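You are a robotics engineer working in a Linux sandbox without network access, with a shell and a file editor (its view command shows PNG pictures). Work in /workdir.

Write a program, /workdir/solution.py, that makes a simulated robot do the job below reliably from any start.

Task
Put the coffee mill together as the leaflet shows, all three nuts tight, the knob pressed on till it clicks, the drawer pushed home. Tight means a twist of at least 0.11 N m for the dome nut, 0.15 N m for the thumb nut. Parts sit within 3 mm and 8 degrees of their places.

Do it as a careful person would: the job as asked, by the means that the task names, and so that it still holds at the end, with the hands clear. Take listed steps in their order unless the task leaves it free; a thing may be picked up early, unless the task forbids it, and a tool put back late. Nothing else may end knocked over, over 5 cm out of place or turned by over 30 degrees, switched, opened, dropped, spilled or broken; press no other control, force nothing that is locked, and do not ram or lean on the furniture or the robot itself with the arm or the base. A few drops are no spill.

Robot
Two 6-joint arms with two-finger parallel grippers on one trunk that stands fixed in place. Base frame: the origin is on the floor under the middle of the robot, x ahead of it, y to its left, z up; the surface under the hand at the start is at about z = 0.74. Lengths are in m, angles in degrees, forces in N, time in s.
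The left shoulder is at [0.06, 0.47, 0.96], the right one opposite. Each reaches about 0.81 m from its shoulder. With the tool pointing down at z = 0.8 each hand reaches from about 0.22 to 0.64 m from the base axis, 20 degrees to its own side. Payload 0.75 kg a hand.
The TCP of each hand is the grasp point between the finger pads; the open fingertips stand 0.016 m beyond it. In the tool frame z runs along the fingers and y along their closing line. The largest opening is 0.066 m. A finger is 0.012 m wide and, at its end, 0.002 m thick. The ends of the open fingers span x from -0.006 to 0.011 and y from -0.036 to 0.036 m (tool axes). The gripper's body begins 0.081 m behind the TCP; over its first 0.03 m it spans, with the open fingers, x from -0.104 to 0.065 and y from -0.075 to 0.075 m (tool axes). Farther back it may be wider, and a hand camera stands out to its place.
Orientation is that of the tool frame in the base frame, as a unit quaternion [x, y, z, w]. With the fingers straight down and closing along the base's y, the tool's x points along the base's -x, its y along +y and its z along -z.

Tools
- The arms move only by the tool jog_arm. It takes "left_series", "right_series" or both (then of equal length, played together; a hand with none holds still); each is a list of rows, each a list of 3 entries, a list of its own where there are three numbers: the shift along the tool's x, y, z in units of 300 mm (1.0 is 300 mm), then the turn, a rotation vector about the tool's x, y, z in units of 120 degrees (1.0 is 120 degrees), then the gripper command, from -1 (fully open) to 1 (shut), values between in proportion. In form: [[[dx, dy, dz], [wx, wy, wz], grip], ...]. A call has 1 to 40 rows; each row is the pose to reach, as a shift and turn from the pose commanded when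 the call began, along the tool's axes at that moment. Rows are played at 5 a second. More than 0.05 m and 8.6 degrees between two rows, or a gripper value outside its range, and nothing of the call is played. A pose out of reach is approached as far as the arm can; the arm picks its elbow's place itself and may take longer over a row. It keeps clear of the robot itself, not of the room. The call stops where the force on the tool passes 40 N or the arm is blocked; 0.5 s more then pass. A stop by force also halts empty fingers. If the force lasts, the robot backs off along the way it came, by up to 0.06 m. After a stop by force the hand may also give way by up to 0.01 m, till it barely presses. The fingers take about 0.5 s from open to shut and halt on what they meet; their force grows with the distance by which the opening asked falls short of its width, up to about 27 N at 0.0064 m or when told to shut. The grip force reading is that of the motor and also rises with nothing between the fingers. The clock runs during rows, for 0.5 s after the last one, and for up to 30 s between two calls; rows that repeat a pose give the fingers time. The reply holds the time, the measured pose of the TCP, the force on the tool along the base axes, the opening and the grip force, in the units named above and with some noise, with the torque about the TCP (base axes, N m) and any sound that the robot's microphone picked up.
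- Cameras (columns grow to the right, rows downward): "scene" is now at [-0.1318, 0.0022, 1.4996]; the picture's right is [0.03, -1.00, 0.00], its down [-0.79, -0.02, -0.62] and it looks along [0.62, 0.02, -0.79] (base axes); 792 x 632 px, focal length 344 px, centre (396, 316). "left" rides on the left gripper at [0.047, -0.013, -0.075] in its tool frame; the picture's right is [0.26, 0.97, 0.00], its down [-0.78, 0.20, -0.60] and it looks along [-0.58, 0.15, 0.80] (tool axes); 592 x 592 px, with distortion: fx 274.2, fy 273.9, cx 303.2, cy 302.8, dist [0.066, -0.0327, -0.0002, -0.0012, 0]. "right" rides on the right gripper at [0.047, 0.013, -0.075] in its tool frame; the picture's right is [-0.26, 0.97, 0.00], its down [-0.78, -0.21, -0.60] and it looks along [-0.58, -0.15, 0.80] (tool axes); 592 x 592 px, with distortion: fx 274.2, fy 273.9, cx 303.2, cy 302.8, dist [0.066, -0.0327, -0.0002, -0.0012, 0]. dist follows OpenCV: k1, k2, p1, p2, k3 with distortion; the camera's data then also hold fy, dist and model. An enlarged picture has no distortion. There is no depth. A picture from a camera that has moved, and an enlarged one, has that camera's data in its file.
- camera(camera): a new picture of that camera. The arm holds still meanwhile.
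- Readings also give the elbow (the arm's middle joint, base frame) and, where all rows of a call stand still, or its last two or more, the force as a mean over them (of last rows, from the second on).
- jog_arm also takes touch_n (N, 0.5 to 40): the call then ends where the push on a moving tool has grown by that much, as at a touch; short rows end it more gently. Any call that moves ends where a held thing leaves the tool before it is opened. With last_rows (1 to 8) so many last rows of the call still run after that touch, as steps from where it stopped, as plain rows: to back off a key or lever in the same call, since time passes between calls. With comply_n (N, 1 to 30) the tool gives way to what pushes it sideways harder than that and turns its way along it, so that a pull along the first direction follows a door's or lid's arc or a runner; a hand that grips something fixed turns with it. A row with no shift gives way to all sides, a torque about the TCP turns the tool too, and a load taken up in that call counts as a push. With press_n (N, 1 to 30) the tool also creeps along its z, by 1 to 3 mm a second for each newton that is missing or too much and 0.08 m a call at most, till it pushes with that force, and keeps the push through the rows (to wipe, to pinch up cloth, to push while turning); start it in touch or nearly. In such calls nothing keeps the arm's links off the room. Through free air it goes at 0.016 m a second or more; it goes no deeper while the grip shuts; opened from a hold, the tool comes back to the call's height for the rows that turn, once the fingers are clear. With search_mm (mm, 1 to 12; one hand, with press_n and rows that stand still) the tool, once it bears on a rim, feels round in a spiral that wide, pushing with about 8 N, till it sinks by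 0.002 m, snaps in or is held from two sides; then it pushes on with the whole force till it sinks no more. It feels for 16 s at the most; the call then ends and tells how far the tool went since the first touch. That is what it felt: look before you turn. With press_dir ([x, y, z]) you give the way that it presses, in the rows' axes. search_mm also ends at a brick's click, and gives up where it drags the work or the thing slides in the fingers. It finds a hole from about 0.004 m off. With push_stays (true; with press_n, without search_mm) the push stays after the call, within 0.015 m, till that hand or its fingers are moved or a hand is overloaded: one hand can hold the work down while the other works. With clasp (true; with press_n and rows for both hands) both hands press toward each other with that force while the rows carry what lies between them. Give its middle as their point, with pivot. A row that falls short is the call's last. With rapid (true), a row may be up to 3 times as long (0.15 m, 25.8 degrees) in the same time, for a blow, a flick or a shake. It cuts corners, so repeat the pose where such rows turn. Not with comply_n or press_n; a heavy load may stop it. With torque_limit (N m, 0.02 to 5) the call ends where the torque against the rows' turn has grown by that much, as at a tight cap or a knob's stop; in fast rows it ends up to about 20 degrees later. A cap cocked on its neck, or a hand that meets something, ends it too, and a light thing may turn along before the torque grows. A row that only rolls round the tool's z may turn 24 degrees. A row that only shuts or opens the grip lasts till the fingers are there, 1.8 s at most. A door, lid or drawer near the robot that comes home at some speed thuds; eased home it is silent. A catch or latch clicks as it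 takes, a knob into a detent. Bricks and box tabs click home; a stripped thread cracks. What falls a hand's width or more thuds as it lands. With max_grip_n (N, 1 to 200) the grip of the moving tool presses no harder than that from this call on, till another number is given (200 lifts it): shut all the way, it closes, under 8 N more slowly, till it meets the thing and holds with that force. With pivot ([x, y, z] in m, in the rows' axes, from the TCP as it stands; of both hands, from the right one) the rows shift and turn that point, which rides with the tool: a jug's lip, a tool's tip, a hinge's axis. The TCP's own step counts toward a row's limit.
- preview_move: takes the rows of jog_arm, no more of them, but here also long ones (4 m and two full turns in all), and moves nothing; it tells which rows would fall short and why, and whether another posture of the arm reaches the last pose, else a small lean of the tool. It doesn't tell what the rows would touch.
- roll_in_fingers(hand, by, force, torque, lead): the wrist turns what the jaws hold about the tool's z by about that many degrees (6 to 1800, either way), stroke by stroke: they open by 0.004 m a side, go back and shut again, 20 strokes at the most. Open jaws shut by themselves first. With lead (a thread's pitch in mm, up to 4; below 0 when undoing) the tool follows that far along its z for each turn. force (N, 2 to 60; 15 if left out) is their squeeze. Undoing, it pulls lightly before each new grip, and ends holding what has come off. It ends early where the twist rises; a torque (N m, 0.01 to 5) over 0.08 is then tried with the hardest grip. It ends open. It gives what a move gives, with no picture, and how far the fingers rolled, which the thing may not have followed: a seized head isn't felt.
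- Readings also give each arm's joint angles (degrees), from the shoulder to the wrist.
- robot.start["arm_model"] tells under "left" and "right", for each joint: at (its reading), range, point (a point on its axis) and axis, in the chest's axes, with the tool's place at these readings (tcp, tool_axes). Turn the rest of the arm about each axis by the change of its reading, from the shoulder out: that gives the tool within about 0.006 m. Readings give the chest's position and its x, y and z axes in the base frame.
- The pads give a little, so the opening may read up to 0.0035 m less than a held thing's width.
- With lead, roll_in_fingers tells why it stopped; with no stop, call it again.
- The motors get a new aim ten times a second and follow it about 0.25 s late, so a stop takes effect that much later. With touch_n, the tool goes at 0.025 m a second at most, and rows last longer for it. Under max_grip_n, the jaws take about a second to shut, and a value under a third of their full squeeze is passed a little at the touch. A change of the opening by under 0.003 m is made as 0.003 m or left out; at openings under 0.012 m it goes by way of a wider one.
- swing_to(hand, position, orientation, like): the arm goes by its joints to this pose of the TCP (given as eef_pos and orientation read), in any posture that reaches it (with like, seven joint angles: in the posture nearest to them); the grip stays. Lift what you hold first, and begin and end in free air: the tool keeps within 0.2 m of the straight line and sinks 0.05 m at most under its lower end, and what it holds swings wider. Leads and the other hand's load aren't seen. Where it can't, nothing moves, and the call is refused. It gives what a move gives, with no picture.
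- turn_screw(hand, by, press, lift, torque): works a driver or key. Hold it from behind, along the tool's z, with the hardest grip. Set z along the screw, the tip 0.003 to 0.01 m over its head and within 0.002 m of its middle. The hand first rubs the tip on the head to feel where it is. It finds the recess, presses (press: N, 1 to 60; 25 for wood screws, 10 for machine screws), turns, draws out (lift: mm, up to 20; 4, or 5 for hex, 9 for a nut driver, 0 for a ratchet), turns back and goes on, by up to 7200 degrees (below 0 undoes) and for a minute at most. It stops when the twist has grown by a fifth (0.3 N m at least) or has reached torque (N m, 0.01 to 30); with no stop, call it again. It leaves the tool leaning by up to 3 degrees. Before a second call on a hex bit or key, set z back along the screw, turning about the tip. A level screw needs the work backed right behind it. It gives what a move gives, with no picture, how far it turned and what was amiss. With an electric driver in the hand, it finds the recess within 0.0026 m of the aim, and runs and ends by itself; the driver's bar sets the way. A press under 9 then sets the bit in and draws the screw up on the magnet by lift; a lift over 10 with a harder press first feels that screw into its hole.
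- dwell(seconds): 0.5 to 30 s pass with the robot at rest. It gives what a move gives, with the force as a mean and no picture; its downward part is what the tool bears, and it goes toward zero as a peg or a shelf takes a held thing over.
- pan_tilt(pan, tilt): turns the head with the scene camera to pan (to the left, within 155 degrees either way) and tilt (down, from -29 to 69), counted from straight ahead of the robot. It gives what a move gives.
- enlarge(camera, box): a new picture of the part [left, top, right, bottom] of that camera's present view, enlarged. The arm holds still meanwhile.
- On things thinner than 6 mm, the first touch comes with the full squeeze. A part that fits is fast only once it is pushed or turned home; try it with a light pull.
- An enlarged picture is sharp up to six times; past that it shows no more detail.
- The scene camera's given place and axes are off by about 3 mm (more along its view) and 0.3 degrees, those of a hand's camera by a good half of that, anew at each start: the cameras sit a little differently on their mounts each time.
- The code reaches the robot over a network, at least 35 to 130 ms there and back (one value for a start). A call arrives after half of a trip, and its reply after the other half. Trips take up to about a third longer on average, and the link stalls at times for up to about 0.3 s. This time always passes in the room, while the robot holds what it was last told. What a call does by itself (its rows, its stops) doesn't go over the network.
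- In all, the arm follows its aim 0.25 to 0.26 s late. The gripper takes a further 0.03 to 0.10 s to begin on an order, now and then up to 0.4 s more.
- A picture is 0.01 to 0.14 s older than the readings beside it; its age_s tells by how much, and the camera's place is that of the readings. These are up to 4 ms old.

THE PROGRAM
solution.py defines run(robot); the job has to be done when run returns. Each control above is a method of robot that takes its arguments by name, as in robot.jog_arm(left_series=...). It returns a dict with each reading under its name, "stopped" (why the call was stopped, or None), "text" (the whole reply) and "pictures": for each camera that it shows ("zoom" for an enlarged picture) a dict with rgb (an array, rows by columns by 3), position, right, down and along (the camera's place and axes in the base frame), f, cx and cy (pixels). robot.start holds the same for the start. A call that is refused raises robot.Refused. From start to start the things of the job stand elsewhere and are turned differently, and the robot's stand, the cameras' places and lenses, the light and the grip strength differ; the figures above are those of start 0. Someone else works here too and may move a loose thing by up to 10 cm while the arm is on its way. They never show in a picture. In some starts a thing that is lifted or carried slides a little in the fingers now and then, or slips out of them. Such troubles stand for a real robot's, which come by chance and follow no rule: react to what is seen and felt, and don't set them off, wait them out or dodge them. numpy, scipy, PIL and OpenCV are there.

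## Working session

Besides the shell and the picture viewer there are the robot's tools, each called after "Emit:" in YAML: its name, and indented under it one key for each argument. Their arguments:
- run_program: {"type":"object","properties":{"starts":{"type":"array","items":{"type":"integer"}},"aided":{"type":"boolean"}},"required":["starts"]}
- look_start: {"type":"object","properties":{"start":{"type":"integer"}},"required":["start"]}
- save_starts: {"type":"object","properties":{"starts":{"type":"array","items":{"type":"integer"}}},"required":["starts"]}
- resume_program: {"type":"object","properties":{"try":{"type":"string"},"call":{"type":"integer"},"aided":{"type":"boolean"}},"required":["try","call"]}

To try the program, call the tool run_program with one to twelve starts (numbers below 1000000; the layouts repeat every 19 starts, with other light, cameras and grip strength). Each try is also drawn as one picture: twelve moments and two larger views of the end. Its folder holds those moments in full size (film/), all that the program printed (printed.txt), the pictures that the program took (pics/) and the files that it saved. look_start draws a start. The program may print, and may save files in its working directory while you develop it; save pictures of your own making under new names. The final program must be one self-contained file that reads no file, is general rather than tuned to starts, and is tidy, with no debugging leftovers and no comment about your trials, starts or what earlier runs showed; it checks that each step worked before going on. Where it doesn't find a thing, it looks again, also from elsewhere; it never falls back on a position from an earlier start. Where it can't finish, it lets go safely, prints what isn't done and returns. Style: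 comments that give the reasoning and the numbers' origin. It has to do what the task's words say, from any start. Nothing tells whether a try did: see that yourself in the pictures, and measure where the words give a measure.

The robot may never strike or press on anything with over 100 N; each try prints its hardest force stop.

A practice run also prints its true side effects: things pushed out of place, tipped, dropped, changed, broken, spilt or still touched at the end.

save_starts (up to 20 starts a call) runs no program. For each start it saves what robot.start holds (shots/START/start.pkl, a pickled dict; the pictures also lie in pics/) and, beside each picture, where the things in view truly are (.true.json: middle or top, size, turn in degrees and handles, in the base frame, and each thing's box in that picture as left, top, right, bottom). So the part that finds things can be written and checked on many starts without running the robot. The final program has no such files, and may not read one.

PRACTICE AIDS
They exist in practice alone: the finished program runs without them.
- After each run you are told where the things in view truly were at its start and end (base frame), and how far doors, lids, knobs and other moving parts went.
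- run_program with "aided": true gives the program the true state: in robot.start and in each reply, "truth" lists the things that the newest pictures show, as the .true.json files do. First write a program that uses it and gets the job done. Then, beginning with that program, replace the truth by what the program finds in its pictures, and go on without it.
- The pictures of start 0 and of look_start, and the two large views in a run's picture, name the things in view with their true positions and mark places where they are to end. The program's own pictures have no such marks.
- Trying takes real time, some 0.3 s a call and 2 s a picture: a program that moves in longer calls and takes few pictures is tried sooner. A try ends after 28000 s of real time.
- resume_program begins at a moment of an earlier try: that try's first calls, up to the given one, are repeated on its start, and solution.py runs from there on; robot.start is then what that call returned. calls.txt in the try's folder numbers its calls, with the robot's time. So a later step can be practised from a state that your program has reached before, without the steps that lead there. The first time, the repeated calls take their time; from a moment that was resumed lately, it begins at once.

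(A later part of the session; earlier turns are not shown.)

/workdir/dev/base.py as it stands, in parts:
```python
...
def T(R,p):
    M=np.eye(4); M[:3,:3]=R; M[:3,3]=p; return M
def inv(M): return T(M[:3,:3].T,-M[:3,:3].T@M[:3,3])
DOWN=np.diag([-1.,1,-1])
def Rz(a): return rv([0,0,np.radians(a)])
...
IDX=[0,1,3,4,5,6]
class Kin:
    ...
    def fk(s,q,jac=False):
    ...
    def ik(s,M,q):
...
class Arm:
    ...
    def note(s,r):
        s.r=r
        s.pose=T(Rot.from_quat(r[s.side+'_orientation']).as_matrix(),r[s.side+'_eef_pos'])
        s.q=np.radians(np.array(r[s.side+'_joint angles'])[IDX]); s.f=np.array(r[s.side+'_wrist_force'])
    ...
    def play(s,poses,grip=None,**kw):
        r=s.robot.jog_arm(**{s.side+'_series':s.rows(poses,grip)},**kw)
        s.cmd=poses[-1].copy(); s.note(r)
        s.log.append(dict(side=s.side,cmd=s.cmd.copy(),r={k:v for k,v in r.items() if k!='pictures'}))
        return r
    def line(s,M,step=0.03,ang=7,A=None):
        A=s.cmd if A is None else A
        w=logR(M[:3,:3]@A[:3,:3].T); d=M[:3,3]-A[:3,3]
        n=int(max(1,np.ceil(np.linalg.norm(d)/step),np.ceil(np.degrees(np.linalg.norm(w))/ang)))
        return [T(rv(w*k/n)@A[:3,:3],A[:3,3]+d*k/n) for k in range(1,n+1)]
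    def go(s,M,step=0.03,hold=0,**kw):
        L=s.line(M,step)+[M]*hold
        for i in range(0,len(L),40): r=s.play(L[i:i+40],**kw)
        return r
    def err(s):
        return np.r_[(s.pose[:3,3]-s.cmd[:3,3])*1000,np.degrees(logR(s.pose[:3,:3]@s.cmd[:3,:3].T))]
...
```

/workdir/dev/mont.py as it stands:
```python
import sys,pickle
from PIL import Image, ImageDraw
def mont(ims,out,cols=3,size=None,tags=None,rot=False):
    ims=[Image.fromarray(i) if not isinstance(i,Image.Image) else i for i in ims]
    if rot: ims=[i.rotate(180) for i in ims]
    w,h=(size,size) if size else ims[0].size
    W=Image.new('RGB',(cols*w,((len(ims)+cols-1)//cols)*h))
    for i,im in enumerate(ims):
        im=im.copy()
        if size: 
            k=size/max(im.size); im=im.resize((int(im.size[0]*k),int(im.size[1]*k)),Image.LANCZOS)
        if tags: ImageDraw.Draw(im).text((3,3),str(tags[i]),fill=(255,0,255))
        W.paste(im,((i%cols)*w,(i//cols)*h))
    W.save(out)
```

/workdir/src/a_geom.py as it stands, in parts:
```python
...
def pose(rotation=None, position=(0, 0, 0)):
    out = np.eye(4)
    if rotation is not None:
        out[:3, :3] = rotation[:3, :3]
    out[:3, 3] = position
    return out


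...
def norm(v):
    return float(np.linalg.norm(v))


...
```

```bash
cd /workdir && cat > dev/f6.py <<'EOF'
import sys; sys.path.insert(0,'/workdir/dev')
from base import *
from PIL import Image, ImageDraw
start=pickle.load(open('/workdir/shots/0/start.pkl','rb'))
rows=[]
for st in [0,2,7]:
    s,log,pics=pickle.load(open(f'/workdir/runs/006_start{st}/e.pkl','rb'))
    for side in ['left','right']:
        k=Kin(start,side); prev=None
        for l in log:
            if l['side']!=side: continue
            r=l['r']; q=np.radians(np.array(r[side+'_joint angles'])[IDX])
            P=T(Rot.from_quat(r[side+'_orientation']).as_matrix(),r[side+'_eef_pos'])
            qm=k.ik(P,q); qc=k.ik(l['cmd'],q); M,J=k.fk(qm,True)
            if prev is not None:
                rows.append(np.r_[st,np.degrees(qc-prev),np.degrees(qc-qm),J[2,1:3],J.T@np.r_[r[side+'_wrist_force'],r[side+'_torque']],np.degrees(q-qm)])
            prev=qc
R=np.array(rows)
print('read joints vs ik', R[:,21:].std(0))
W=Image.new('RGB',(1500,800),'white'); d=ImageDraw.Draw(W)
for j in range(6):
    ox,oy=(j%3)*500+250,(j//3)*400+200
    d.line((ox-240,oy,ox+240,oy),fill='gray'); d.line((ox,oy-190,ox,oy+190),fill='gray'); d.text((ox-240,oy-190),f'joint {j}: x=move deg (+-60), y=cmd-read (+-2.5deg)',fill='black')
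    for r in R:
        x=ox+np.clip(r[1+j],-60,60)*4; y=oy-r[7+j]*75
        d.ellipse((x-2,y-2,x+2,y+2),fill={0:'red',2:'green',7:'blue'}[int(r[0])])
W.save('dev/m0.png')
EOF
python3 dev/f6.py
```

```text
read joints vs ik [0.036  0.0822 0.153  0.0618 0.1083 0.0658]
```

View /workdir/dev/m0.png

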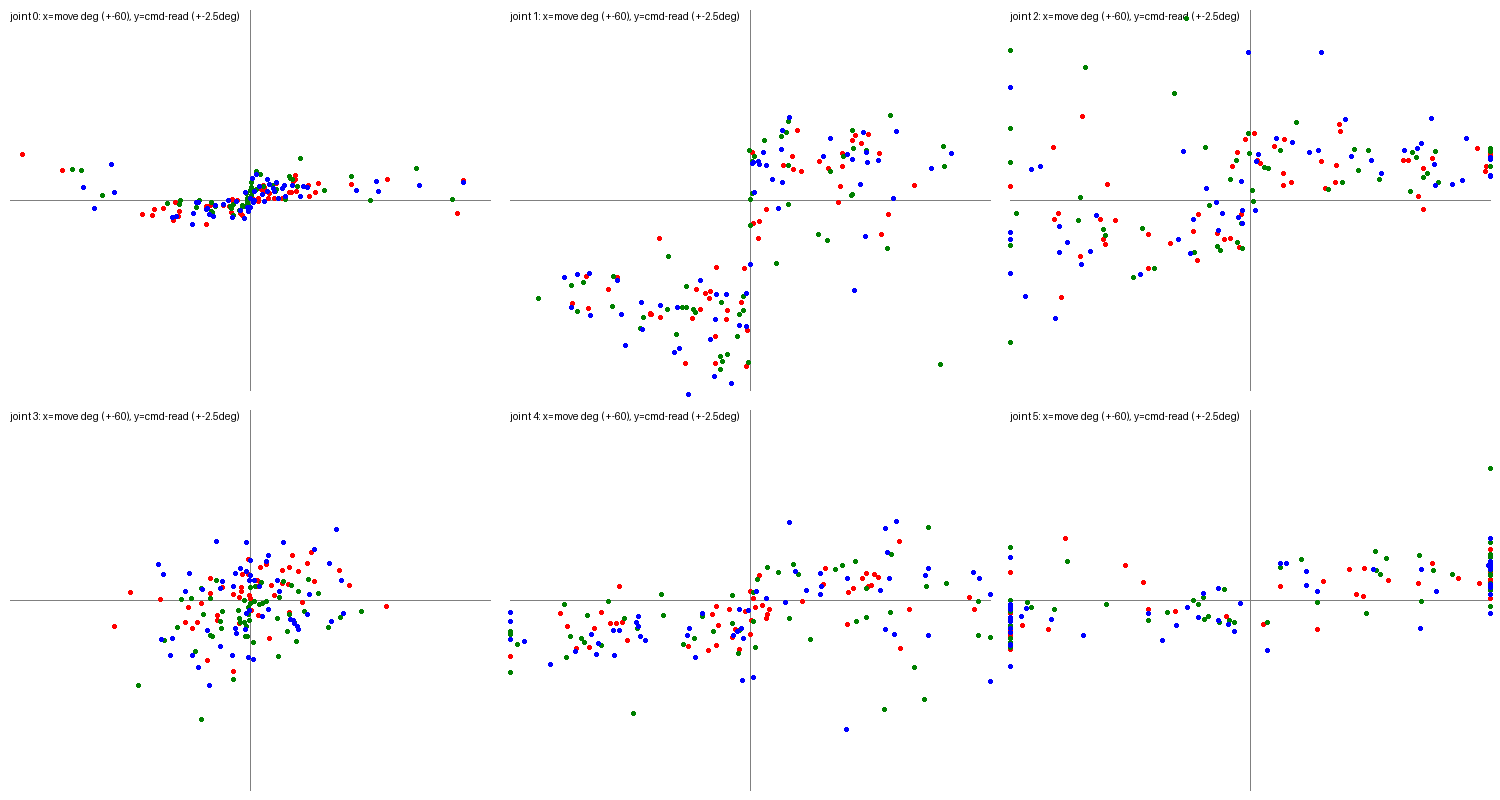

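```bash
cd /workdir && cat > dev/f7.py <<'EOF'
import sys; sys.path.insert(0,'/workdir/dev')
from base import *
start=pickle.load(open('/workdir/shots/0/start.pkl','rb'))
for hyp in ['cmd','meas_t','meas_all']:
  rows=[]
  for st in [0,2,7]:
    s,log,pics=pickle.load(open(f'/workdir/runs/006_start{st}/e.pkl','rb'))
    for side in ['left','right']:
        k=Kin(start,side)
        P=T(Rot.from_quat(s[side+'_orientation']).as_matrix(),s[side+'_eef_pos']); mine=P.copy(); C=P.copy(); prev=None
        for l in log:
            if l['side']!=side: continue
            D=inv(mine)@l['cmd']; mine=l['cmd']
            if hyp=='cmd': C=C@D
            elif hyp=='meas_t': C=T(C[:3,:3]@D[:3,:3],C[:3,3]+P[:3,:3]@D[:3,3])
            else: C=T(P[:3,:3]@D[:3,:3]@P[:3,:3].T@C[:3,:3],C[:3,3]+P[:3,:3]@D[:3,3])
            r=l['r']; q=np.radians(np.array(r[side+'_joint angles'])[IDX])
            P=T(Rot.from_quat(r[side+'_orientation']).as_matrix(),r[side+'_eef_pos'])
            qm=k.ik(P,q); qc=k.ik(C,q)
            if prev is not None: rows.append(np.r_[np.degrees(qc-prev),np.degrees(qc-qm),st])
            prev=qc
  R=np.array(rows)
  print(hyp)
  for j in range(6):
      a=R[R[:,j]>3,6+j]; b=R[R[:,j]<-3,6+j]; print('  ',j,a.mean().round(2),a.std().round(2),b.mean().round(2),b.std().round(2))
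  if hyp=='cmd': print(R[:28].round(2))
EOF
python3 dev/f7.py | sed 's/  */ /g'
```

```text
cmd
 0 0.16 0.12 -0.05 0.19
 1 0.36 0.59 -1.5 0.41
 2 0.53 0.31 -0.05 1.07
 3 0.07 0.36 -0.26 0.47
 4 0.01 0.63 -0.43 0.26
 5 0.29 0.32 -0.19 0.29
[[ 53.45 32.45 -37.34 -0.02 4.88 -25.46 0.26 0.61 -0.27 0.06 -0.13 -0.13 0. ]
 [ -24.26 0.58 6.1 13.19 0.82 28.58 -0.2 0.63 0.71 -0.03 0.02 0.42 0. ]
 [ 6.65 -1.44 -4.89 -13.21 -1.19 -64.22 0.22 -0.91 -0.51 -0.3 -0.15 -0.13 0. ]
 [ 11.53 -10.19 17.9 9.82 1.45 52.01 0.11 -1.31 0.51 0.43 -0.09 0.28 0. ]
 [ 6.15 23.16 -36.53 -9.83 4.18 -80.94 0.03 0.62 -0.53 0.28 -0.25 -0.28 0. ]
 [ -4.15 -35.45 58.99 -14.34 -37.15 139.92 -0.05 -1.2 0.38 -0.38 -0.17 0.28 0. ]
 [ 2.03 26.4 -42.38 14.38 29.63 -62.26 0.02 0.86 -0.75 0.49 0.19 -0.26 0. ]
 [ -18.59 -24.86 38.26 2.1 -31.94 -26.56 -0.03 -1.52 0.53 -0.2 -0.3 0.23 0. ]
 [ 17.16 11.75 -25.36 -2.04 32.11 115.8 0.21 0.92 -0.92 0.11 0.3 0.67 0. ]
 [ 10.96 -13.39 45.52 -0.42 -61.16 3.34 0.24 -1.19 0.55 0.54 -0.75 -0.33 0. ]
 [ -23.77 23.11 -48.88 0.34 54.82 -133.73 -0.13 0.44 -0.26 -0.14 0.03 -0.11 0. ]
 [ 2.14 10.81 -12.84 16.12 -8.31 42.16 -0.02 0.4 -0.2 0.25 -0.61 0.21 0. ]
 [ 2.83 -8.54 22.36 -16.13 -3.51 -76.35 0.13 -1.82 1.01 -0.3 -0.39 -0.16 0. ]
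 [ -6.53 17.34 -33.64 9.97 24.73 88.08 -0.07 0.52 -0.27 -0.17 0.1 0.35 0. ]
 [ -4.34 -24.77 21.32 -9.95 -5.01 -134.06 0. -1.51 0.23 -0.48 -0.13 -0.17 0. ]
 [ 4.63 -9.77 39.68 22.26 -43.43 -5.77 0.01 -1.21 0.53 0.4 -0.64 -0.22 0. ]
 [ 11.42 -22.73 8.29 -22.26 28.02 94.03 0.32 -0.52 0.35 0.01 0.28 0.44 0. ]
 [ -17.77 25.73 -8.06 34.04 -45.72 139.75 -0.22 0.79 -0.45 -0.08 -0.36 0.34 0. ]
 [ 14.65 19.75 -47.86 -33.99 56.18 -73.16 0.19 0.42 -0.18 -0.35 -0.13 -0.28 0. ]
 [ 3.74 -33.04 43.46 9.74 -32.64 60.66 0.16 -1.03 -0.12 0.21 0.17 0.27 0. ]
 [ -2.48 27.96 -36.17 -9.75 30.42 -70.34 -0.18 0.75 -0.59 0.08 0.19 -0.48 0. ]
 [ 11.37 -12.5 21.58 4.04 -15.49 34.64 0.27 -1.46 0.47 0.48 -0.62 0.27 0. ]
 [ -56.82 -22.37 10.48 -4.05 18.31 -46.11 0.61 -1.56 0.24 -0.95 0.21 0.82 0. ]
 [ 51.97 22.56 -14.11 0.01 -8.45 16.89 -0.18 0.18 -0.42 0.03 -0.08 -0.39 0. ]
 [ -5.15 -5.7 2.54 -8.08 -10.28 45.56 -0.09 -1.47 0.48 -0.28 -0.67 0.48 0. ]
 [ -1.76 12.88 -25.43 8.11 25.95 26.53 -0.07 0.38 -0.46 0.22 0.15 0.07 0. ]
 [ -19.08 -11.04 42.01 24.87 -47.3 -156.12 -0.28 -1.25 0.05 0.19 -0.18 -0.48 0. ]
 [ -3.82 -2.21 8.4 4.97 -9.46 -31.22 -0.03 -1.36 0.19 -0.51 -0.19 0.47 0. ]]
meas_t
 0 0.38 0.3 0.13 0.29
 1 -0.12 1.42 -2.05 0.89
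 2 -0.09 1.36 -0.79 2.84
 3 -0.09 0.52 -0.23 0.4
 4 1.18 1.6 0.63 1.03
 5 0.59 0.48 -0.01 0.5
meas_all
 0 -0.18 1.32 -0.34 1.25
 1 2.68 6.46 -1.79 2.69
 2 -0.02 5.54 -5.7 12.18
 3 2.45 3.94 0.27 3.73
 4 5.45 8.16 0.39 6.4
 5 -0.77 3.66 -0.58 2.81
```

```bash
cd /workdir
cat > dev/f8.py <<'EOF'
import sys; sys.path.insert(0,'/workdir/dev')
from base import *
start=pickle.load(open('/workdir/shots/0/start.pkl','rb'))
rows=[]
for st in [0,2,7]:
    s,log,pics=pickle.load(open(f'/workdir/runs/006_start{st}/e.pkl','rb'))
    for side in ['left','right']:
        k=Kin(start,side); prev=None
        for l in log[:]:
            if l['side']!=side: continue
            r=l['r']; q=np.radians(np.array(r[side+'_joint angles'])[IDX])
            P=T(Rot.from_quat(r[side+'_orientation']).as_matrix(),r[side+'_eef_pos'])
            qm=k.ik(P,q); qc=k.ik(l['cmd'],q); M,J=k.fk(qm,True)
            w=M[:3,3]-0.2*M[:3,2]; Jw=J[:3]+np.cross(J[3:].T,w-M[:3,3]).T
            tau=Jw.T@np.array(r[side+'_wrist_force']); tw=J[3:].T@np.array(r[side+'_torque'])
            sh=np.array([0.06,0.47 if side=='left' else -0.47]); d=(w[:2]-sh); rw=np.linalg.norm(d); d/=rw
            re=(np.array(r[side+'_elbow'])[:2]-sh)@d; rt=(M[:2,3]-sh)@d
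            if prev is not None and 'reach' not in r['text'] and np.abs(qc-qm).max()<0.04:
                rows.append(np.r_[np.degrees(qc-prev),np.degrees(qc-qm),tau[:3],tw[3:],re,rw,rt,st,side=='left'])
            prev=qc
R=np.array(rows); print(len(R))
re,rw,rt=R[:,18],R[:,19],R[:,20]
load={1:0.33*re+0.47*rw+0.2*rt,2:0.7*(rw-re)+0.3*(rt-re)}
for j in range(6):
    c=np.polyfit(R[:,12+j],R[:,6+j],1); print(j,'dq vs tau',c.round(3),np.std(R[:,6+j]-np.polyval(c,R[:,12+j])).round(3))
    for sg in (1,-1):
        m=sg*R[:,j]>4
        if j in load:
            for nm,col in (('dq',6+j),('tau',12+j)):
                c=np.polyfit(load[j][m],R[m,col],1); print('    ',sg,nm,c.round(2),np.std(R[m,col]-np.polyval(c,load[j][m])).round(2),load[j][m].mean().round(2))
        else: print('    ',sg,R[m,6+j].mean().round(2),R[m,6+j].std().round(2),'tau',R[m,12+j].mean().round(2),R[m,12+j].std().round(2))
for st in (0,2,7):
  for sd in (0,1):
    m=(R[:,21]==st)&(R[:,22]==sd); out=[]
    for j in range(3):
        c=np.polyfit(R[m,12+j],R[m,6+j],1); out.append((c.round(2),np.std(R[m,6+j]-np.polyval(c,R[m,12+j])).round(2),np.abs(R[m&(np.abs(R[:,j])>4),12+j]).mean().round(2)))
    print(st,sd,*out)
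EOF
python3 dev/f8.py | sed 's/np.float64//g; s/array//g; s/  */ /g'
```

```text
151
0 dq vs tau [-0.163 0.05 ] 0.17
 1 0.17 0.12 tau -0.18 0.31
 -1 -0.05 0.2 tau 0.23 0.26
1 dq vs tau [-0.395 -0.294] 0.383
 1 dq [-5.08 2.58] 0.36 0.42
 1 tau [-2.14 -0.87] 0.38 0.42
 -1 dq [-5.63 0.43] 0.15 0.33
 -1 tau [5.27 1.19] 0.38 0.33
2 dq vs tau [-0.248 0.145] 0.529
 1 dq [-2.25 1.17] 0.25 0.3
 1 tau [ 8.17 -3.98] 0.44 0.3
 -1 dq [-13.42 3.78] 0.74 0.3
 -1 tau [ 9.7 -1.54] 0.86 0.3
3 dq vs tau [-1.31 -0.073] 0.408
 1 0.06 0.37 tau -0.08 0.05
 -1 -0.28 0.48 tau 0.09 0.05
4 dq vs tau [-0.768 -0.18 ] 0.377
 1 0.1 0.46 tau -0.3 0.1
 -1 -0.43 0.27 tau 0.3 0.11
5 dq vs tau [-2.714 0.044] 0.364
 1 0.3 0.32 tau -0.02 0.04
 -1 -0.18 0.3 tau 0.02 0.05
0 0 (([-0.27, -0.01]), (0.15), (0.22)) (([-0.39, -0.47]), (0.35), (2.11)) (([-0.2 , 0.22]), (0.53), (1.47))
0 1 (([-0.19, 0.05]), (0.18), (0.3)) (([-0.39, -0.12]), (0.27), (2.48)) (([-0.24, 0.04]), (0.26), (1.8))
2 0 (([-0.13, 0.04]), (0.14), (0.35)) (([-0.35, -0.55]), (0.38), (2.72)) (([-0.17, 0.49]), (0.5), (1.1))
2 1 (([-0.29, 0.15]), (0.17), (0.33)) (([-0.4 , -0.13]), (0.36), (2.36)) (([-0.25, -0.06]), (0.58), (1.61))
7 0 (([-0.11, -0.02]), (0.15), (0.28)) (([-0.37, -0.45]), (0.35), (2.35)) (([-0.29, 0.14]), (0.58), (1.22))
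7 1 (([-0.15, 0.08]), (0.16), (0.27)) (([-0.45, -0.1 ]), (0.26), (2.26)) (([-0.28, 0.06]), (0.43), (1.81))
```

```bash
cd /workdir && cat > dev/e5.py <<'EOF'
class Arm2(Arm):
    def __init__(s,*a):
        super().__init__(*a); s.bias=np.zeros((2,6)); s.qr=s.kin.ik(s.pose,s.q)
    def edges(s,q):
        M,J=s.kin.fk(q,True); r=abs(J[2,1])*0.8
        mid=np.array([0,-0.85*r,0,0,-0.15,0]); half=np.array([0.17,0.2+2.1*r,0.5,0.3,0.3,0.25])
        return np.radians(mid),np.radians(half)
    def step(s,qd,n=1,hold=3):
        q=s.qr; e=qd-q; mid,half=s.edges(qd)
        sg=np.where(np.abs(e)>np.radians([0.015,0.02,0.03,0.05,0.05,0.1]),np.sign(e),0)
        b=np.where(sg>0,s.bias[0],np.where(sg<0,s.bias[1],s.bias.mean(0)))
        L=[s.kin.fk(q+e*k/n+mid+sg*half+b) for k in range(1,n+1)]
        L+=[L[-1]]*hold+[s.kin.fk(qd+mid+s.bias.mean(0))]
        r=s.play(L); s.qr=s.kin.ik(s.pose,s.q)
        res=qd-s.qr; moved=(s.qr-q)*sg>np.radians(0.02)
        for j in range(6):
            if sg[j]:
                k=int(sg[j]<0); s.bias[k,j]+=res[j]; s.bias[1-k,j]+=res[j]*(0.7 if n>2 else 0)
        return res
def run(robot):
    log=[]; pics=[]
    rng=np.random.default_rng(0)
    a=Arm2(robot,'left',log)
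    C=T(Rz(-45)@DOWN,[0.414,0.022,0.87])
    def goto(M,tag,its=5):
        qd=a.kin.ik(M,a.qr); out=[]
        for i in range(its):
            n=int(np.ceil(np.abs(qd-a.qr).max()/np.radians(2.5)))
            res=a.step(qd,max(n,1)); e=(a.pose[:3,3]-M[:3,3])*1000
            out.append(str(e.round(1)))
            if np.abs(e).max()<0.35: break
        print(tag,' '.join(out),np.degrees(res).round(2),a.f)
    def snap(tag):
        r=robot.enlarge(camera='left',box=[200,130,400,330]); pics.append(dict(tag=tag,c=r['pictures']['zoom'],r=log[-1]['r']))
    goto(T(C[:3,:3],[0.414,0.022,0.93]),'high'); goto(C,'C'); snap('C')
    for i in range(2):
        a.note(robot.dwell(seconds=5)); print('dwell',((a.pose[:3,3]-C[:3,3])*1000).round(1),a.f)
    for d in [(3,0,0),(0,0,0),(0,3,0),(0,0,0),(0,0,5),(0,0,0),(-1,-1,0),(1,1,0),(1,-1,0),(-1,1,0),(0,0,-10),(0,0,-20),(0,0,-25),(0,0,-20),(0,0,0),(10,-10,0),(0,0,0)]:
        M=C.copy(); M[:3,3]+=np.array(d)*0.001; goto(M,str(d)); snap(str(d))
    print(np.degrees(a.bias).round(2))
    goto(T(C[:3,:3],[0.3,0.15,0.9]),'away')
    for g in [-1,-0.4,0,0.36,0.55,0.76,1]:
        a.play([a.cmd]*4,grip=g); r=robot.camera(camera='left'); pics.append(dict(tag='g',c=r['pictures']['left'],r=log[-1]['r'])); print(g,a.r['left_finger_gap'],a.r['left_finger_force'])
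    pickle.dump((log,pics),open('e.pkl','wb'))
EOF
cat dev/base.py dev/e5.py > solution.py
```

```text
(no output)
```

Emit:
run_program:
  starts: [0]
  aided: true

```text
start 0: the program ran to its end; ended at 196 s after 134 calls; force stops 0; side effects: none; picture: runs/007_start0/film.png
truly, at the start (base frame, m): mill case middle [0.414, 0.022, 0.786], turned -87.0 degrees; cone burr middle [0.498, 0.165, 0.796], turned 35.0 degrees; ring burr middle [0.309, 0.328, 0.751], turned 58.0 degrees; bean hopper middle [0.627, -0.275, 0.759], turned -20.0 degrees; shaft bush middle [0.598, 0.236, 0.749], turned 125.0 degrees; burr spring middle [0.45, 0.328, 0.748], turned -17.0 degrees; thrust collar middle [0.415, -0.384, 0.744], turned -62.0 degrees; mill crank middle [0.352, -0.258, 0.752], turned -51.0 degrees; grounds drawer middle [0.344, 0.219, 0.76], turned -8.0 degrees; thumb nut middle [0.413, 0.407, 0.751], turned 20.0 degrees; dome nut middle [0.357, -0.137, 0.748], turned 158.0 degrees; crank knob middle [0.459, -0.146, 0.753], turned -41.0 degrees; parts block middle [0.5, 0.39, 0.752], turned -90.0 degrees
truly, at the end (base frame, m): mill case middle [0.414, 0.022, 0.786], turned -87.0 degrees; cone burr middle [0.498, 0.165, 0.796], turned 35.0 degrees; ring burr middle [0.309, 0.328, 0.751], turned 58.0 degrees; bean hopper middle [0.627, -0.275, 0.759], turned -20.0 degrees; burr spring middle [0.45, 0.328, 0.748], turned -17.0 degrees; thrust collar middle [0.415, -0.384, 0.744], turned -62.0 degrees; mill crank middle [0.352, -0.258, 0.752], turned -51.0 degrees; grounds drawer middle [0.344, 0.219, 0.76], turned -8.0 degrees; thumb nut middle [0.413, 0.407, 0.751], turned 20.0 degrees; thumb nut middle [0.526, -0.028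, 0.751], turned 21.0 degrees; dome nut middle [0.357, -0.137, 0.748], turned 158.0 degrees; crank knob middle [0.459, -0.146, 0.753], turned -41.0 degrees; parts block middle [0.5, 0.39, 0.752], turned -90.0 degrees
] [-0.5  1.   0.7] [ 0.06  0.45 -0.72 -0.1   0.33  0.1 ] [ 2.1 -2.6 -2. ]
(0, 0, 0) [ 0.6 -0.6  3.6] [-0.6  0.5 -3.6] [-1.6  0.8  1.4] [-0.6  0.9  4.8] [ 1.6 -1.4 -0.8] [ 0.03 -0.45  0.7   0.01  0.    0.21] [ 1.2 -1.4 -1.5]
(0, 0, 5) [-1.9  2.9 -4.8] [ 2.2 -2.8  3.4] [ 0.6 -0.6 -0.3] [-2.8  0.2  1.9] [-0.7 -0.7 -3.4] [-0.14 -0.72  0.73  0.13 -0.48 -0.49] [ 0.  -0.3 -2.6]
(0, 0, 0) [ 1.4  0.1 -3.7] [-0.5 -1.9  1.2] [-1.  -0.4 -1. ] [ 2.2  0.4 -0.1] [ 0.1 -0.6 -0.5] [-0.08 -0.15  0.19  0.16  0.   -0.07] [ 6.4 -9.5  0.1]
(-1, -1, 0) [-0.3  1.3  0. ] [-0.4  1.4  0.1] [0.4 0.  2.8] [ 2.1 -1.9  2.4] [-0.5 -0.3  0.1] [-0.06  0.03 -0.04  0.    0.01  0.23] [-5.3  4.9 -2.6]
(1, 1, 0) [ 1.   1.  -2.4] [-2.7  1.6 -2.3] [-1.4 -0.1  1. ] [ 0.6 -0.6  0.5] [ 1.  -0.3 -0.5] [ 0.06 -0.01 -0.09  0.01  0.35 -0.02] [-3.3  5.6 -4. ]
(1, -1, 0) [1.5 0.3 1.4] [-2.1 -0.4  1.7] [-1.  -0.9  1.3] [ 1.7 -2.1  2.2] [0.2 1.  0.5] [ 0.14 -0.12  0.33 -0.17 -0.51  0.18] [-12.8  17.2  -3.9]
(-1, 1, 0) [-1.1 -0.1 -1.3] [-0.4 -0.4  3.6] [ 0.7 -0.3 -2.8] [ 0.3  0.1 -2.9] [-1.9  2.4 -4.6] [ 0.04  0.31 -1.48 -0.12  0.71  0.09] [ 13.6 -18.5   1.2]
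(0, 0, -10) [-1.3  2.9  2.6] [-0.8  0.1 -2.9] [ 1.3 -4.2  4.6] [-1.6 -1.1  0.4] [0.4 0.8 1.7] [ 0.04 -0.36  1.01  0.13 -1.12 -0.31] [-9.1 11.8 -0.9]
(0, 0, -20) [-0.2  1.8 -8. ] [1.8 0.2 0.8] [-0.4  0.6  4.8] [ 1.9 -0.6  2.9] [-5.   2.7 -9.8] [-0.22 -0.45 -1.03 -0.02  0.05 -0.19] [-7.3  9.4 -3.2]
(0, 0, -25) [ 2.   1.3 -2.4] [ 0.2 -0.3  2.5] [ 3.1 -2.2  8.6] [-0.3  0.  -1.7] [-0.7  0.7 -5.2] [ 0.07 -0.41 -0.21 -0.23  0.22 -0.08] [ 12.8 -15.2  -1. ]
(0, 0, -20) [-0.7 -0.5 -2.3] [-1.  -0.2 -0.2] [-0.5  0.3  2.4] [-0.4  1.4 -1.2] [ 1.6 -1.6  3.8] [ 0.02  0.03  0.68  0.02 -0.19  0.04] [-0.8  0.3 -1.5]
(0, 0, 0) [-1.2  0.2 -2.1] [-0.8 -0.4  2.7] [ 0.8 -0.1 -1.5] [ 1.2 -0.1  1.3] [0.8 0.  1.8] [ 0.08  0.08  0.2  -0.04 -0.12  0.  ] [ 11.1 -12.9   1.9]
(10, -10, 0) [-0.5 -0.5  3.7] [ 0.8 -0.5  1.4] [ 1.1 -0.8  1.3] [-0.2  0.6 -4.5] [ 0.5  0.2 -3.7] [ 0.02 -0.19 -0.33  0.1   0.47  0.3 ] [ 4.5 -5.4 -0.8]
(0, 0, 0) [-1.1  2.8 -5.8] [ 0.9 -0.4  2.4] [-0.2 -1.4  2. ] [0.5 0.1 2. ] [ 0.   3.  -0.9] [ 0.2   0.16 -0.49 -0.02 -0.19 -0.03] [-0.7  0.3 -1.6]
[[-0.01 -0.17 -0.31  0.01 -0.54 -0.03]
 [ 0.28 -0.59  0.47  0.2   0.31  0.31]]
away [ 0.7 -1.   3.6] [-0.2 -0.5  2.5] [-1.2 -0.4 -2.7] [-0.9 -0.6 -2.4] [ 1.6 -0.2  1.5] [0.13 0.15 0.1  0.09 0.11 0.01] [ 5.2 -6.1  2.1]
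-1 0.0659 0.0
-0.4 0.0459 0.1
0 0.0329 0.0
0.36 0.0211 0.0
0.55 0.0151 0.0
0.76 0.0081 0.1
1 0.0 21.5
```

```bash
cd /workdir && cp runs/007_start0/e.pkl dev/e5.pkl && cat > dev/e6.py <<'EOF'
def run(robot):
    log=[]
    a=Arm(robot,'left',log)
    C=T(Rz(-45)@DOWN,[0.414,0.022,0.90])
    a.go(C); q0=a.kin.ik(C,a.q)
    def rep(tag):
        print(tag,'e',a.err()[:3].round(1),'q',np.degrees(a.q-q0).round(1),'F',a.f,'T',a.r['left_torque'])
    rep('arrive')
    for i in range(4): a.play([C]); rep('same')
    for j,st,seq in [(0,0.1,[1,2,3,4,5,6,5,4,3,2,1,0]),(1,0.4,[1,2,3,4,3,2,1,0,-1,-2,-3,-4,-5,-6,-5,-4,-3,-2,-1,0]),(2,0.25,[1,2,3,4,5,6,5,4,3,2,1,0,-1,-2,-1,0]),(4,0.25,[1,2,3,4,3,2,1,0,-1,0])]:
        for k in seq:
            q=q0.copy(); q[j]+=np.radians(st*k); a.play([a.kin.fk(q)]*2); rep(f'j{j} {st*k:.2f}')
    pickle.dump(log,open('e.pkl','wb'))
EOF
cat dev/base.py dev/e6.py > solution.py
```

```text
(no output)
```

Emit:
run_program:
  starts: [0]
  aided: true

```text
start 0: the program ran to its end; ended at 63 s after 63 calls; force stops 0; side effects: none; picture: runs/008_start0/film.png
truly, at the start (base frame, m): mill case middle [0.414, 0.022, 0.786], turned -87.0 degrees; cone burr middle [0.498, 0.165, 0.796], turned 35.0 degrees; ring burr middle [0.309, 0.328, 0.751], turned 58.0 degrees; bean hopper middle [0.627, -0.275, 0.759], turned -20.0 degrees; shaft bush middle [0.598, 0.236, 0.749], turned 125.0 degrees; burr spring middle [0.45, 0.328, 0.748], turned -17.0 degrees; thrust collar middle [0.415, -0.384, 0.744], turned -62.0 degrees; mill crank middle [0.352, -0.258, 0.752], turned -51.0 degrees; grounds drawer middle [0.344, 0.219, 0.76], turned -8.0 degrees; thumb nut middle [0.413, 0.407, 0.751], turned 20.0 degrees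; dome nut middle [0.357, -0.137, 0.748], turned 158.0 degrees; crank knob middle [0.459, -0.146, 0.753], turned -41.0 degrees; parts block middle [0.5, 0.39, 0.752], turned -90.0 degrees
truly, at the end (base frame, m): mill case middle [0.414, 0.022, 0.786], turned -87.0 degrees; cone burr middle [0.498, 0.165, 0.796], turned 35.0 degrees; ring burr middle [0.309, 0.328, 0.751], turned 58.0 degrees; bean hopper middle [0.627, -0.275, 0.759], turned -20.0 degrees; shaft bush middle [0.598, 0.236, 0.749], turned 125.0 degrees; burr spring middle [0.45, 0.328, 0.748], turned -17.0 degrees; thrust collar middle [0.415, -0.384, 0.744], turned -62.0 degrees; mill crank middle [0.352, -0.258, 0.752], turned -51.0 degrees; grounds drawer middle [0.344, 0.219, 0.76], turned -8.0 degrees; thumb nut middle [0.413, 0.407, 0.751], turned 20.0 degrees; dome nut middle [0.357, -0.137, 0.748], turned 158.0 degrees; crank knob middle [0.459, -0.146, 0.753], turned -41.0 degrees; coffee mill leaflet middle [0.791, 0.051, 0.873], turned -91.0 degrees; parts block middle [0.5, 0.39, 0.752], turned -90.0 degrees
.13, -0.13, 0.01]
j2 0.75 e [ 2.6 -1.6  4.2] q [-0.1  0.  -0.2 -0.   0.1 -0.1] F [ 8.2 -8.8  5.1] T [0.22, 0.32, 0.01]
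j2 1.00 e [ 1.2 -0.1  3.3] q [-0.1  0.4 -0.4 -0.   1.1 -0.1] F [-20.4  25.7  -4. ] T [-0.26, -0.18, 0.02]
j2 1.25 e [ 1.8 -0.8  4.4] q [-0.1  0.3 -0.3 -0.   1.  -0.1] F [ 0.9 -1.4  4.3] T [0.23, 0.26, -0.01]
j2 1.50 e [ 2.5 -1.2  3.8] q [-0.1  0.3  0.1 -0.   0.6 -0.1] F [-4.1  4.4  1.3] T [-0.21, -0.08, 0.02]
j2 1.25 e [ 1.6 -0.3  2.3] q [-0.1  0.5 -0.2 -0.   1.  -0.1] F [-7.3  7.4  0.3] T [0.18, 0.04, 0.03]
j2 1.00 e [ 2.2 -0.5  2.6] q [-0.1  0.5 -0.5 -0.1  0.9 -0.1] F [ 6.8 -8.2  4.4] T [0.21, 0.24, -0.01]
j2 0.75 e [2.  0.  1.2] q [-0.1  0.6 -0.6 -0.1  0.8 -0.1] F [-9.3 10.2 -1.2] T [-0.33, -0.16, 0.02]
j2 0.50 e [ 1.7  0.1 -2.4] q [-0.1  0.5  0.  -0.1  0.1 -0.1] F [ 11.4 -14.7   4.4] T [0.29, 0.2, -0.02]
j2 0.25 e [ 1.5  0.5 -1.7] q [-0.1  0.6 -0.6 -0.1  0.6 -0.1] F [-16.7  22.1  -4.3] T [-0.26, -0.26, 0.03]
j2 0.00 e [ 1.3  1.  -2.2] q [-0.1  0.6 -0.7 -0.1  0.5 -0.1] F [ 0.5 -2.2  0.7] T [0.32, 0.18, 0.03]
j2 -0.25 e [ 1.1  0.9 -2.4] q [-0.1  0.6 -1.1 -0.1  0.6 -0.1] F [-14.9  20.3  -3.8] T [0.0, -0.09, 0.01]
j2 -0.50 e [ 0.8  1.1 -1.9] q [-0.1  0.7 -1.4 -0.1  0.8 -0.1] F [-11.7  14.   -3.6] T [0.05, 0.02, 0.01]
j2 -0.25 e [ 1.5  0.4 -3.1] q [-0.1  0.6 -0.8 -0.1  0.1 -0.1] F [ 12.9 -15.8   5. ] T [0.3, 0.24, 0.01]
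j2 0.00 e [ 1.3  0.6 -0.8] q [-0.1  0.7 -1.2 -0.1  0.8 -0.1] F [-17.6  21.4  -4.9] T [-0.25, -0.29, 0.0]
j4 0.25 e [ 1.8  0.  -0.9] q [-0.1  0.6 -1.  -0.1  0.7 -0.1] F [ 6.7 -7.8  2.9] T [0.27, 0.07, 0.04]
j4 0.50 e [ 1.6 -0.3 -1. ] q [-0.1  0.6 -1.1 -0.   1.  -0.1] F [-7.8  9.4 -2. ] T [-0.21, -0.3, 0.01]
j4 0.75 e [ 2.  -0.9 -1. ] q [-0.1  0.6 -1.1 -0.   1.  -0.1] F [-1.6  0.5 -0.7] T [-0.08, -0.16, 0.03]
j4 1.00 e [ 1.8 -0.2 -3. ] q [-0.1  0.6 -0.5 -0.   1.  -0.1] F [  9.9 -12.2   2.5] T [-0.14, -0.04, -0.02]
j4 0.75 e [ 1.3  0.4 -0.9] q [-0.1  0.7 -1.2 -0.1  1.6 -0.1] F [-16.7  22.1  -5.8] T [-0.33, -0.16, -0.02]
j4 0.50 e [ 0.9  1.  -0.7] q [-0.1  0.7 -1.2 -0.1  1.6 -0.1] F [-11.8  14.7  -2.5] T [0.17, 0.12, 0.0]
j4 0.25 e [ 0.4  1.5 -0.5] q [-0.1  0.7 -1.2 -0.1  1.5 -0.1] F [-10.7  12.8  -2.1] T [0.25, 0.2, 0.0]
j4 0.00 e [ 0.7  1.1 -6.6] q [-0.1  0.6  0.1 -0.1 -0.2 -0.1] F [ 1.2 -2.9 -1.7] T [-0.21, -0.22, 0.04]
j4 -0.25 e [ 0.6  1.6 -3.6] q [-0.1  0.7 -0.6 -0.1  0.4 -0.1] F [-16.4  20.8  -4.6] T [-0.28, -0.24, 0.03]
j4 0.00 e [ 1.   0.9 -3.4] q [-0.1  0.6 -0.6 -0.1  0.4 -0.1] F [-2.5  3.2 -0.8] T [0.0, -0.04, -0.04]
```

```bash
cd /workdir; head -34 runs/008*/printed.txt | sed 's/  */ /g'
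```

```text
arrive e [-0.2 -0. 4.6] q [ 0. -0.2 -0.5 0.1 0.6 0.2] F [-20.9 25.1 -4.7] T [-0.21, -0.27, 0.05]
same e [ 0.1 -0.4 4.9] q [ 0. -0.1 -0.9 0.1 0.8 0.2] F [-19.7 26. -3.8] T [-0.2, -0.25, 0.01]
same e [ 0.2 -0.5 5. ] q [ 0. 0. -0.9 0.1 0.8 0.2] F [-19.2 23.4 -4. ] T [-0.22, -0.26, 0.03]
same e [ 0.3 -0.4 5. ] q [ 0. 0. -1. 0.1 0.8 0.2] F [-17.8 21.7 -3.6] T [-0.24, -0.26, 0.03]
same e [ 0.3 -0.4 5.1] q [ 0. 0. -1. 0.1 0.8 0.2] F [-16.3 20.1 -3.6] T [-0.17, -0.27, 0.03]
j0 0.10 e [1.2 0.2 5. ] q [ 0. 0. -1. 0.1 0.8 0.2] F [-10.2 13.8 -0.9] T [-0.04, -0.12, 0.02]
j0 0.20 e [1.9 0.4 4.9] q [ 0. 0. -1. 0.1 0.7 -0. ] F [ 1. -0.6 3.8] T [0.35, 0.16, 0.04]
j0 0.30 e [2.5 0.2 4.8] q [ 0. 0. -0.9 0.1 0.5 -0.1] F [ 6.8 -7.3 4.9] T [0.34, 0.18, 0.02]
j0 0.40 e [3. 0.9 4.4] q [ 0. 0. -0.9 0.2 0.5 -0.1] F [ 5. -6.1 4.2] T [0.29, 0.15, -0.02]
j0 0.50 e [2.4 0.8 3.7] q [ 0.2 0. -0.7 0.2 0.4 -0.1] F [ 9.3 -10.1 5.7] T [0.35, 0.17, -0.05]
j0 0.60 e [3. 1.4 3.4] q [ 0.2 0. -0.7 0.2 0.4 -0.1] F [ 7.2 -8.9 4.8] T [0.32, 0.17, -0.01]
j0 0.50 e [2.2 0.7 3.1] q [ 0.2 0. -0.7 0.2 0.4 -0.1] F [ 4.3 -5.3 4.2] T [0.25, 0.1, -0.02]
j0 0.40 e [1.4 0.1 2.9] q [ 0.2 0. -0.7 0.2 0.4 -0.1] F [ 1. -1.1 3.8] T [0.34, 0.15, -0.01]
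j0 0.30 e [ 0.3 -0.5 2. ] q [ 0.2 0. -0.5 0.2 0.3 -0.1] F [ 8.7 -11.7 4. ] T [0.3, 0.15, 0.02]
j0 0.20 e [-0.5 -1. 1.8] q [ 0.2 0. -0.4 0.2 0.2 -0.1] F [ 4. -5.6 4.1] T [0.3, 0.18, 0.02]
j0 0.10 e [ 0.1 -1.1 1.5] q [ 0.1 0. -0.4 0.2 0.1 -0.2] F [ 8. -11.1 6.9] T [0.32, 0.2, 0.05]
j0 0.00 e [-0.8 -1.6 1.1] q [ 0.1 0. -0.3 0.2 0.1 -0.2] F [ 7.3 -9.7 4.8] T [0.28, 0.16, 0.05]
j1 0.40 e [-0.4 -1.7 4.1] q [ 0.1 0.2 -0.4 0.1 0.2 0.1] F [-15.6 17.8 -1.9] T [-0.28, -0.13, 0.03]
j1 0.80 e [-0. -1.6 5.8] q [ 0.1 0.2 0.1 0.1 -0.3 0.1] F [ 6.5 -7.7 6.1] T [0.21, 0.28, 0.02]
j1 1.20 e [-0.4 -0.4 3. ] q [ 0.1 0.9 0. -0. 0.1 0.1] F [-19.5 23. -3.9] T [-0.23, -0.27, 0.02]
j1 1.60 e [-0. -0.5 3.4] q [ 0.1 1.3 -0.1 -0.1 0.1 0.1] F [-14. 17.9 -2. ] T [-0.14, -0.03, -0.02]
j1 1.20 e [-0.5 0.1 0.8] q [ 0.1 1.4 -0.5 -0.1 0.7 -0. ] F [-19. 23.8 -5.7] T [-0.35, -0.19, 0.03]
j1 0.80 e [-0.7 0.3 -3. ] q [ 0.1 1.4 -0.6 -0.1 0.6 0.1] F [-9.7 10.5 -1.5] T [0.07, 0.05, -0.01]
j1 0.40 e [-0.4 0.3 -8.6] q [ 0. 1.4 -0.2 -0.1 0. -0. ] F [-6.8 7.1 -3.8] T [-0.22, -0.24, 0.05]
j1 0.00 e [ -1.1 1.2 -12.4] q [ 0. 1.3 -0.2 -0.1 0.2 -0. ] F [ 4.2 -6.5 -1.7] T [-0.03, 0.05, 0.01]
j1 -0.40 e [ -0.7 2.1 -16.2] q [-0.1 1.3 -0.1 0.1 0.1 -0.1] F [ 14.1 -18.3 -0.6] T [0.05, -0.03, 0.0]
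j1 -0.80 e [ -1.1 2.8 -21.5] q [-0.1 1.2 0.1 -0. 0. -0.1] F [ 2. -2.2 -6.2] T [-0.33, -0.14, -0.01]
j1 -1.20 e [ -0.3 2.8 -18.7] q [-0.1 0.4 0.4 -0.1 -0.3 -0.1] F [ 22.6 -27.8 1.1] T [0.25, 0.28, 0.03]
j1 -1.60 e [ -0.3 2.9 -18.3] q [-0.1 -0.1 0.6 -0.1 -0.4 -0.1] F [ 22.4 -27.7 1.7] T [0.32, 0.15, 0.06]
j1 -2.00 e [ -0.7 2.6 -19.4] q [-0.1 -0.2 0.2 -0. 0. -0.1] F [ 17.3 -22.4 -0.8] T [0.37, 0.13, -0.01]
j1 -2.40 e [ -0.7 2.6 -20.1] q [-0.1 -0.5 0.2 -0. 0.1 -0.1] F [ 14. -17.9 -1.8] T [0.14, -0.01, 0.05]
j1 -2.00 e [ -0.1 2. -15.9] q [-0.1 -0.6 0.3 -0. -0.2 -0.1] F [ 19. -24.5 2.4] T [0.23, 0.28, 0.04]
j1 -1.60 e [ 0.1 1.8 -11.6] q [-0.1 -0.6 0.2 -0. -0.1 -0.1] F [-0.3 -0.2 -3.1] T [-0.13, -0.1, -0.01]
j1 -1.20 e [-0.1 2.2 -5.9] q [-0.1 -0.5 -0.2 -0. 0.5 -0.1] F [-14. 17.7 -6.6] T [-0.26, -0.26, -0.01]
```

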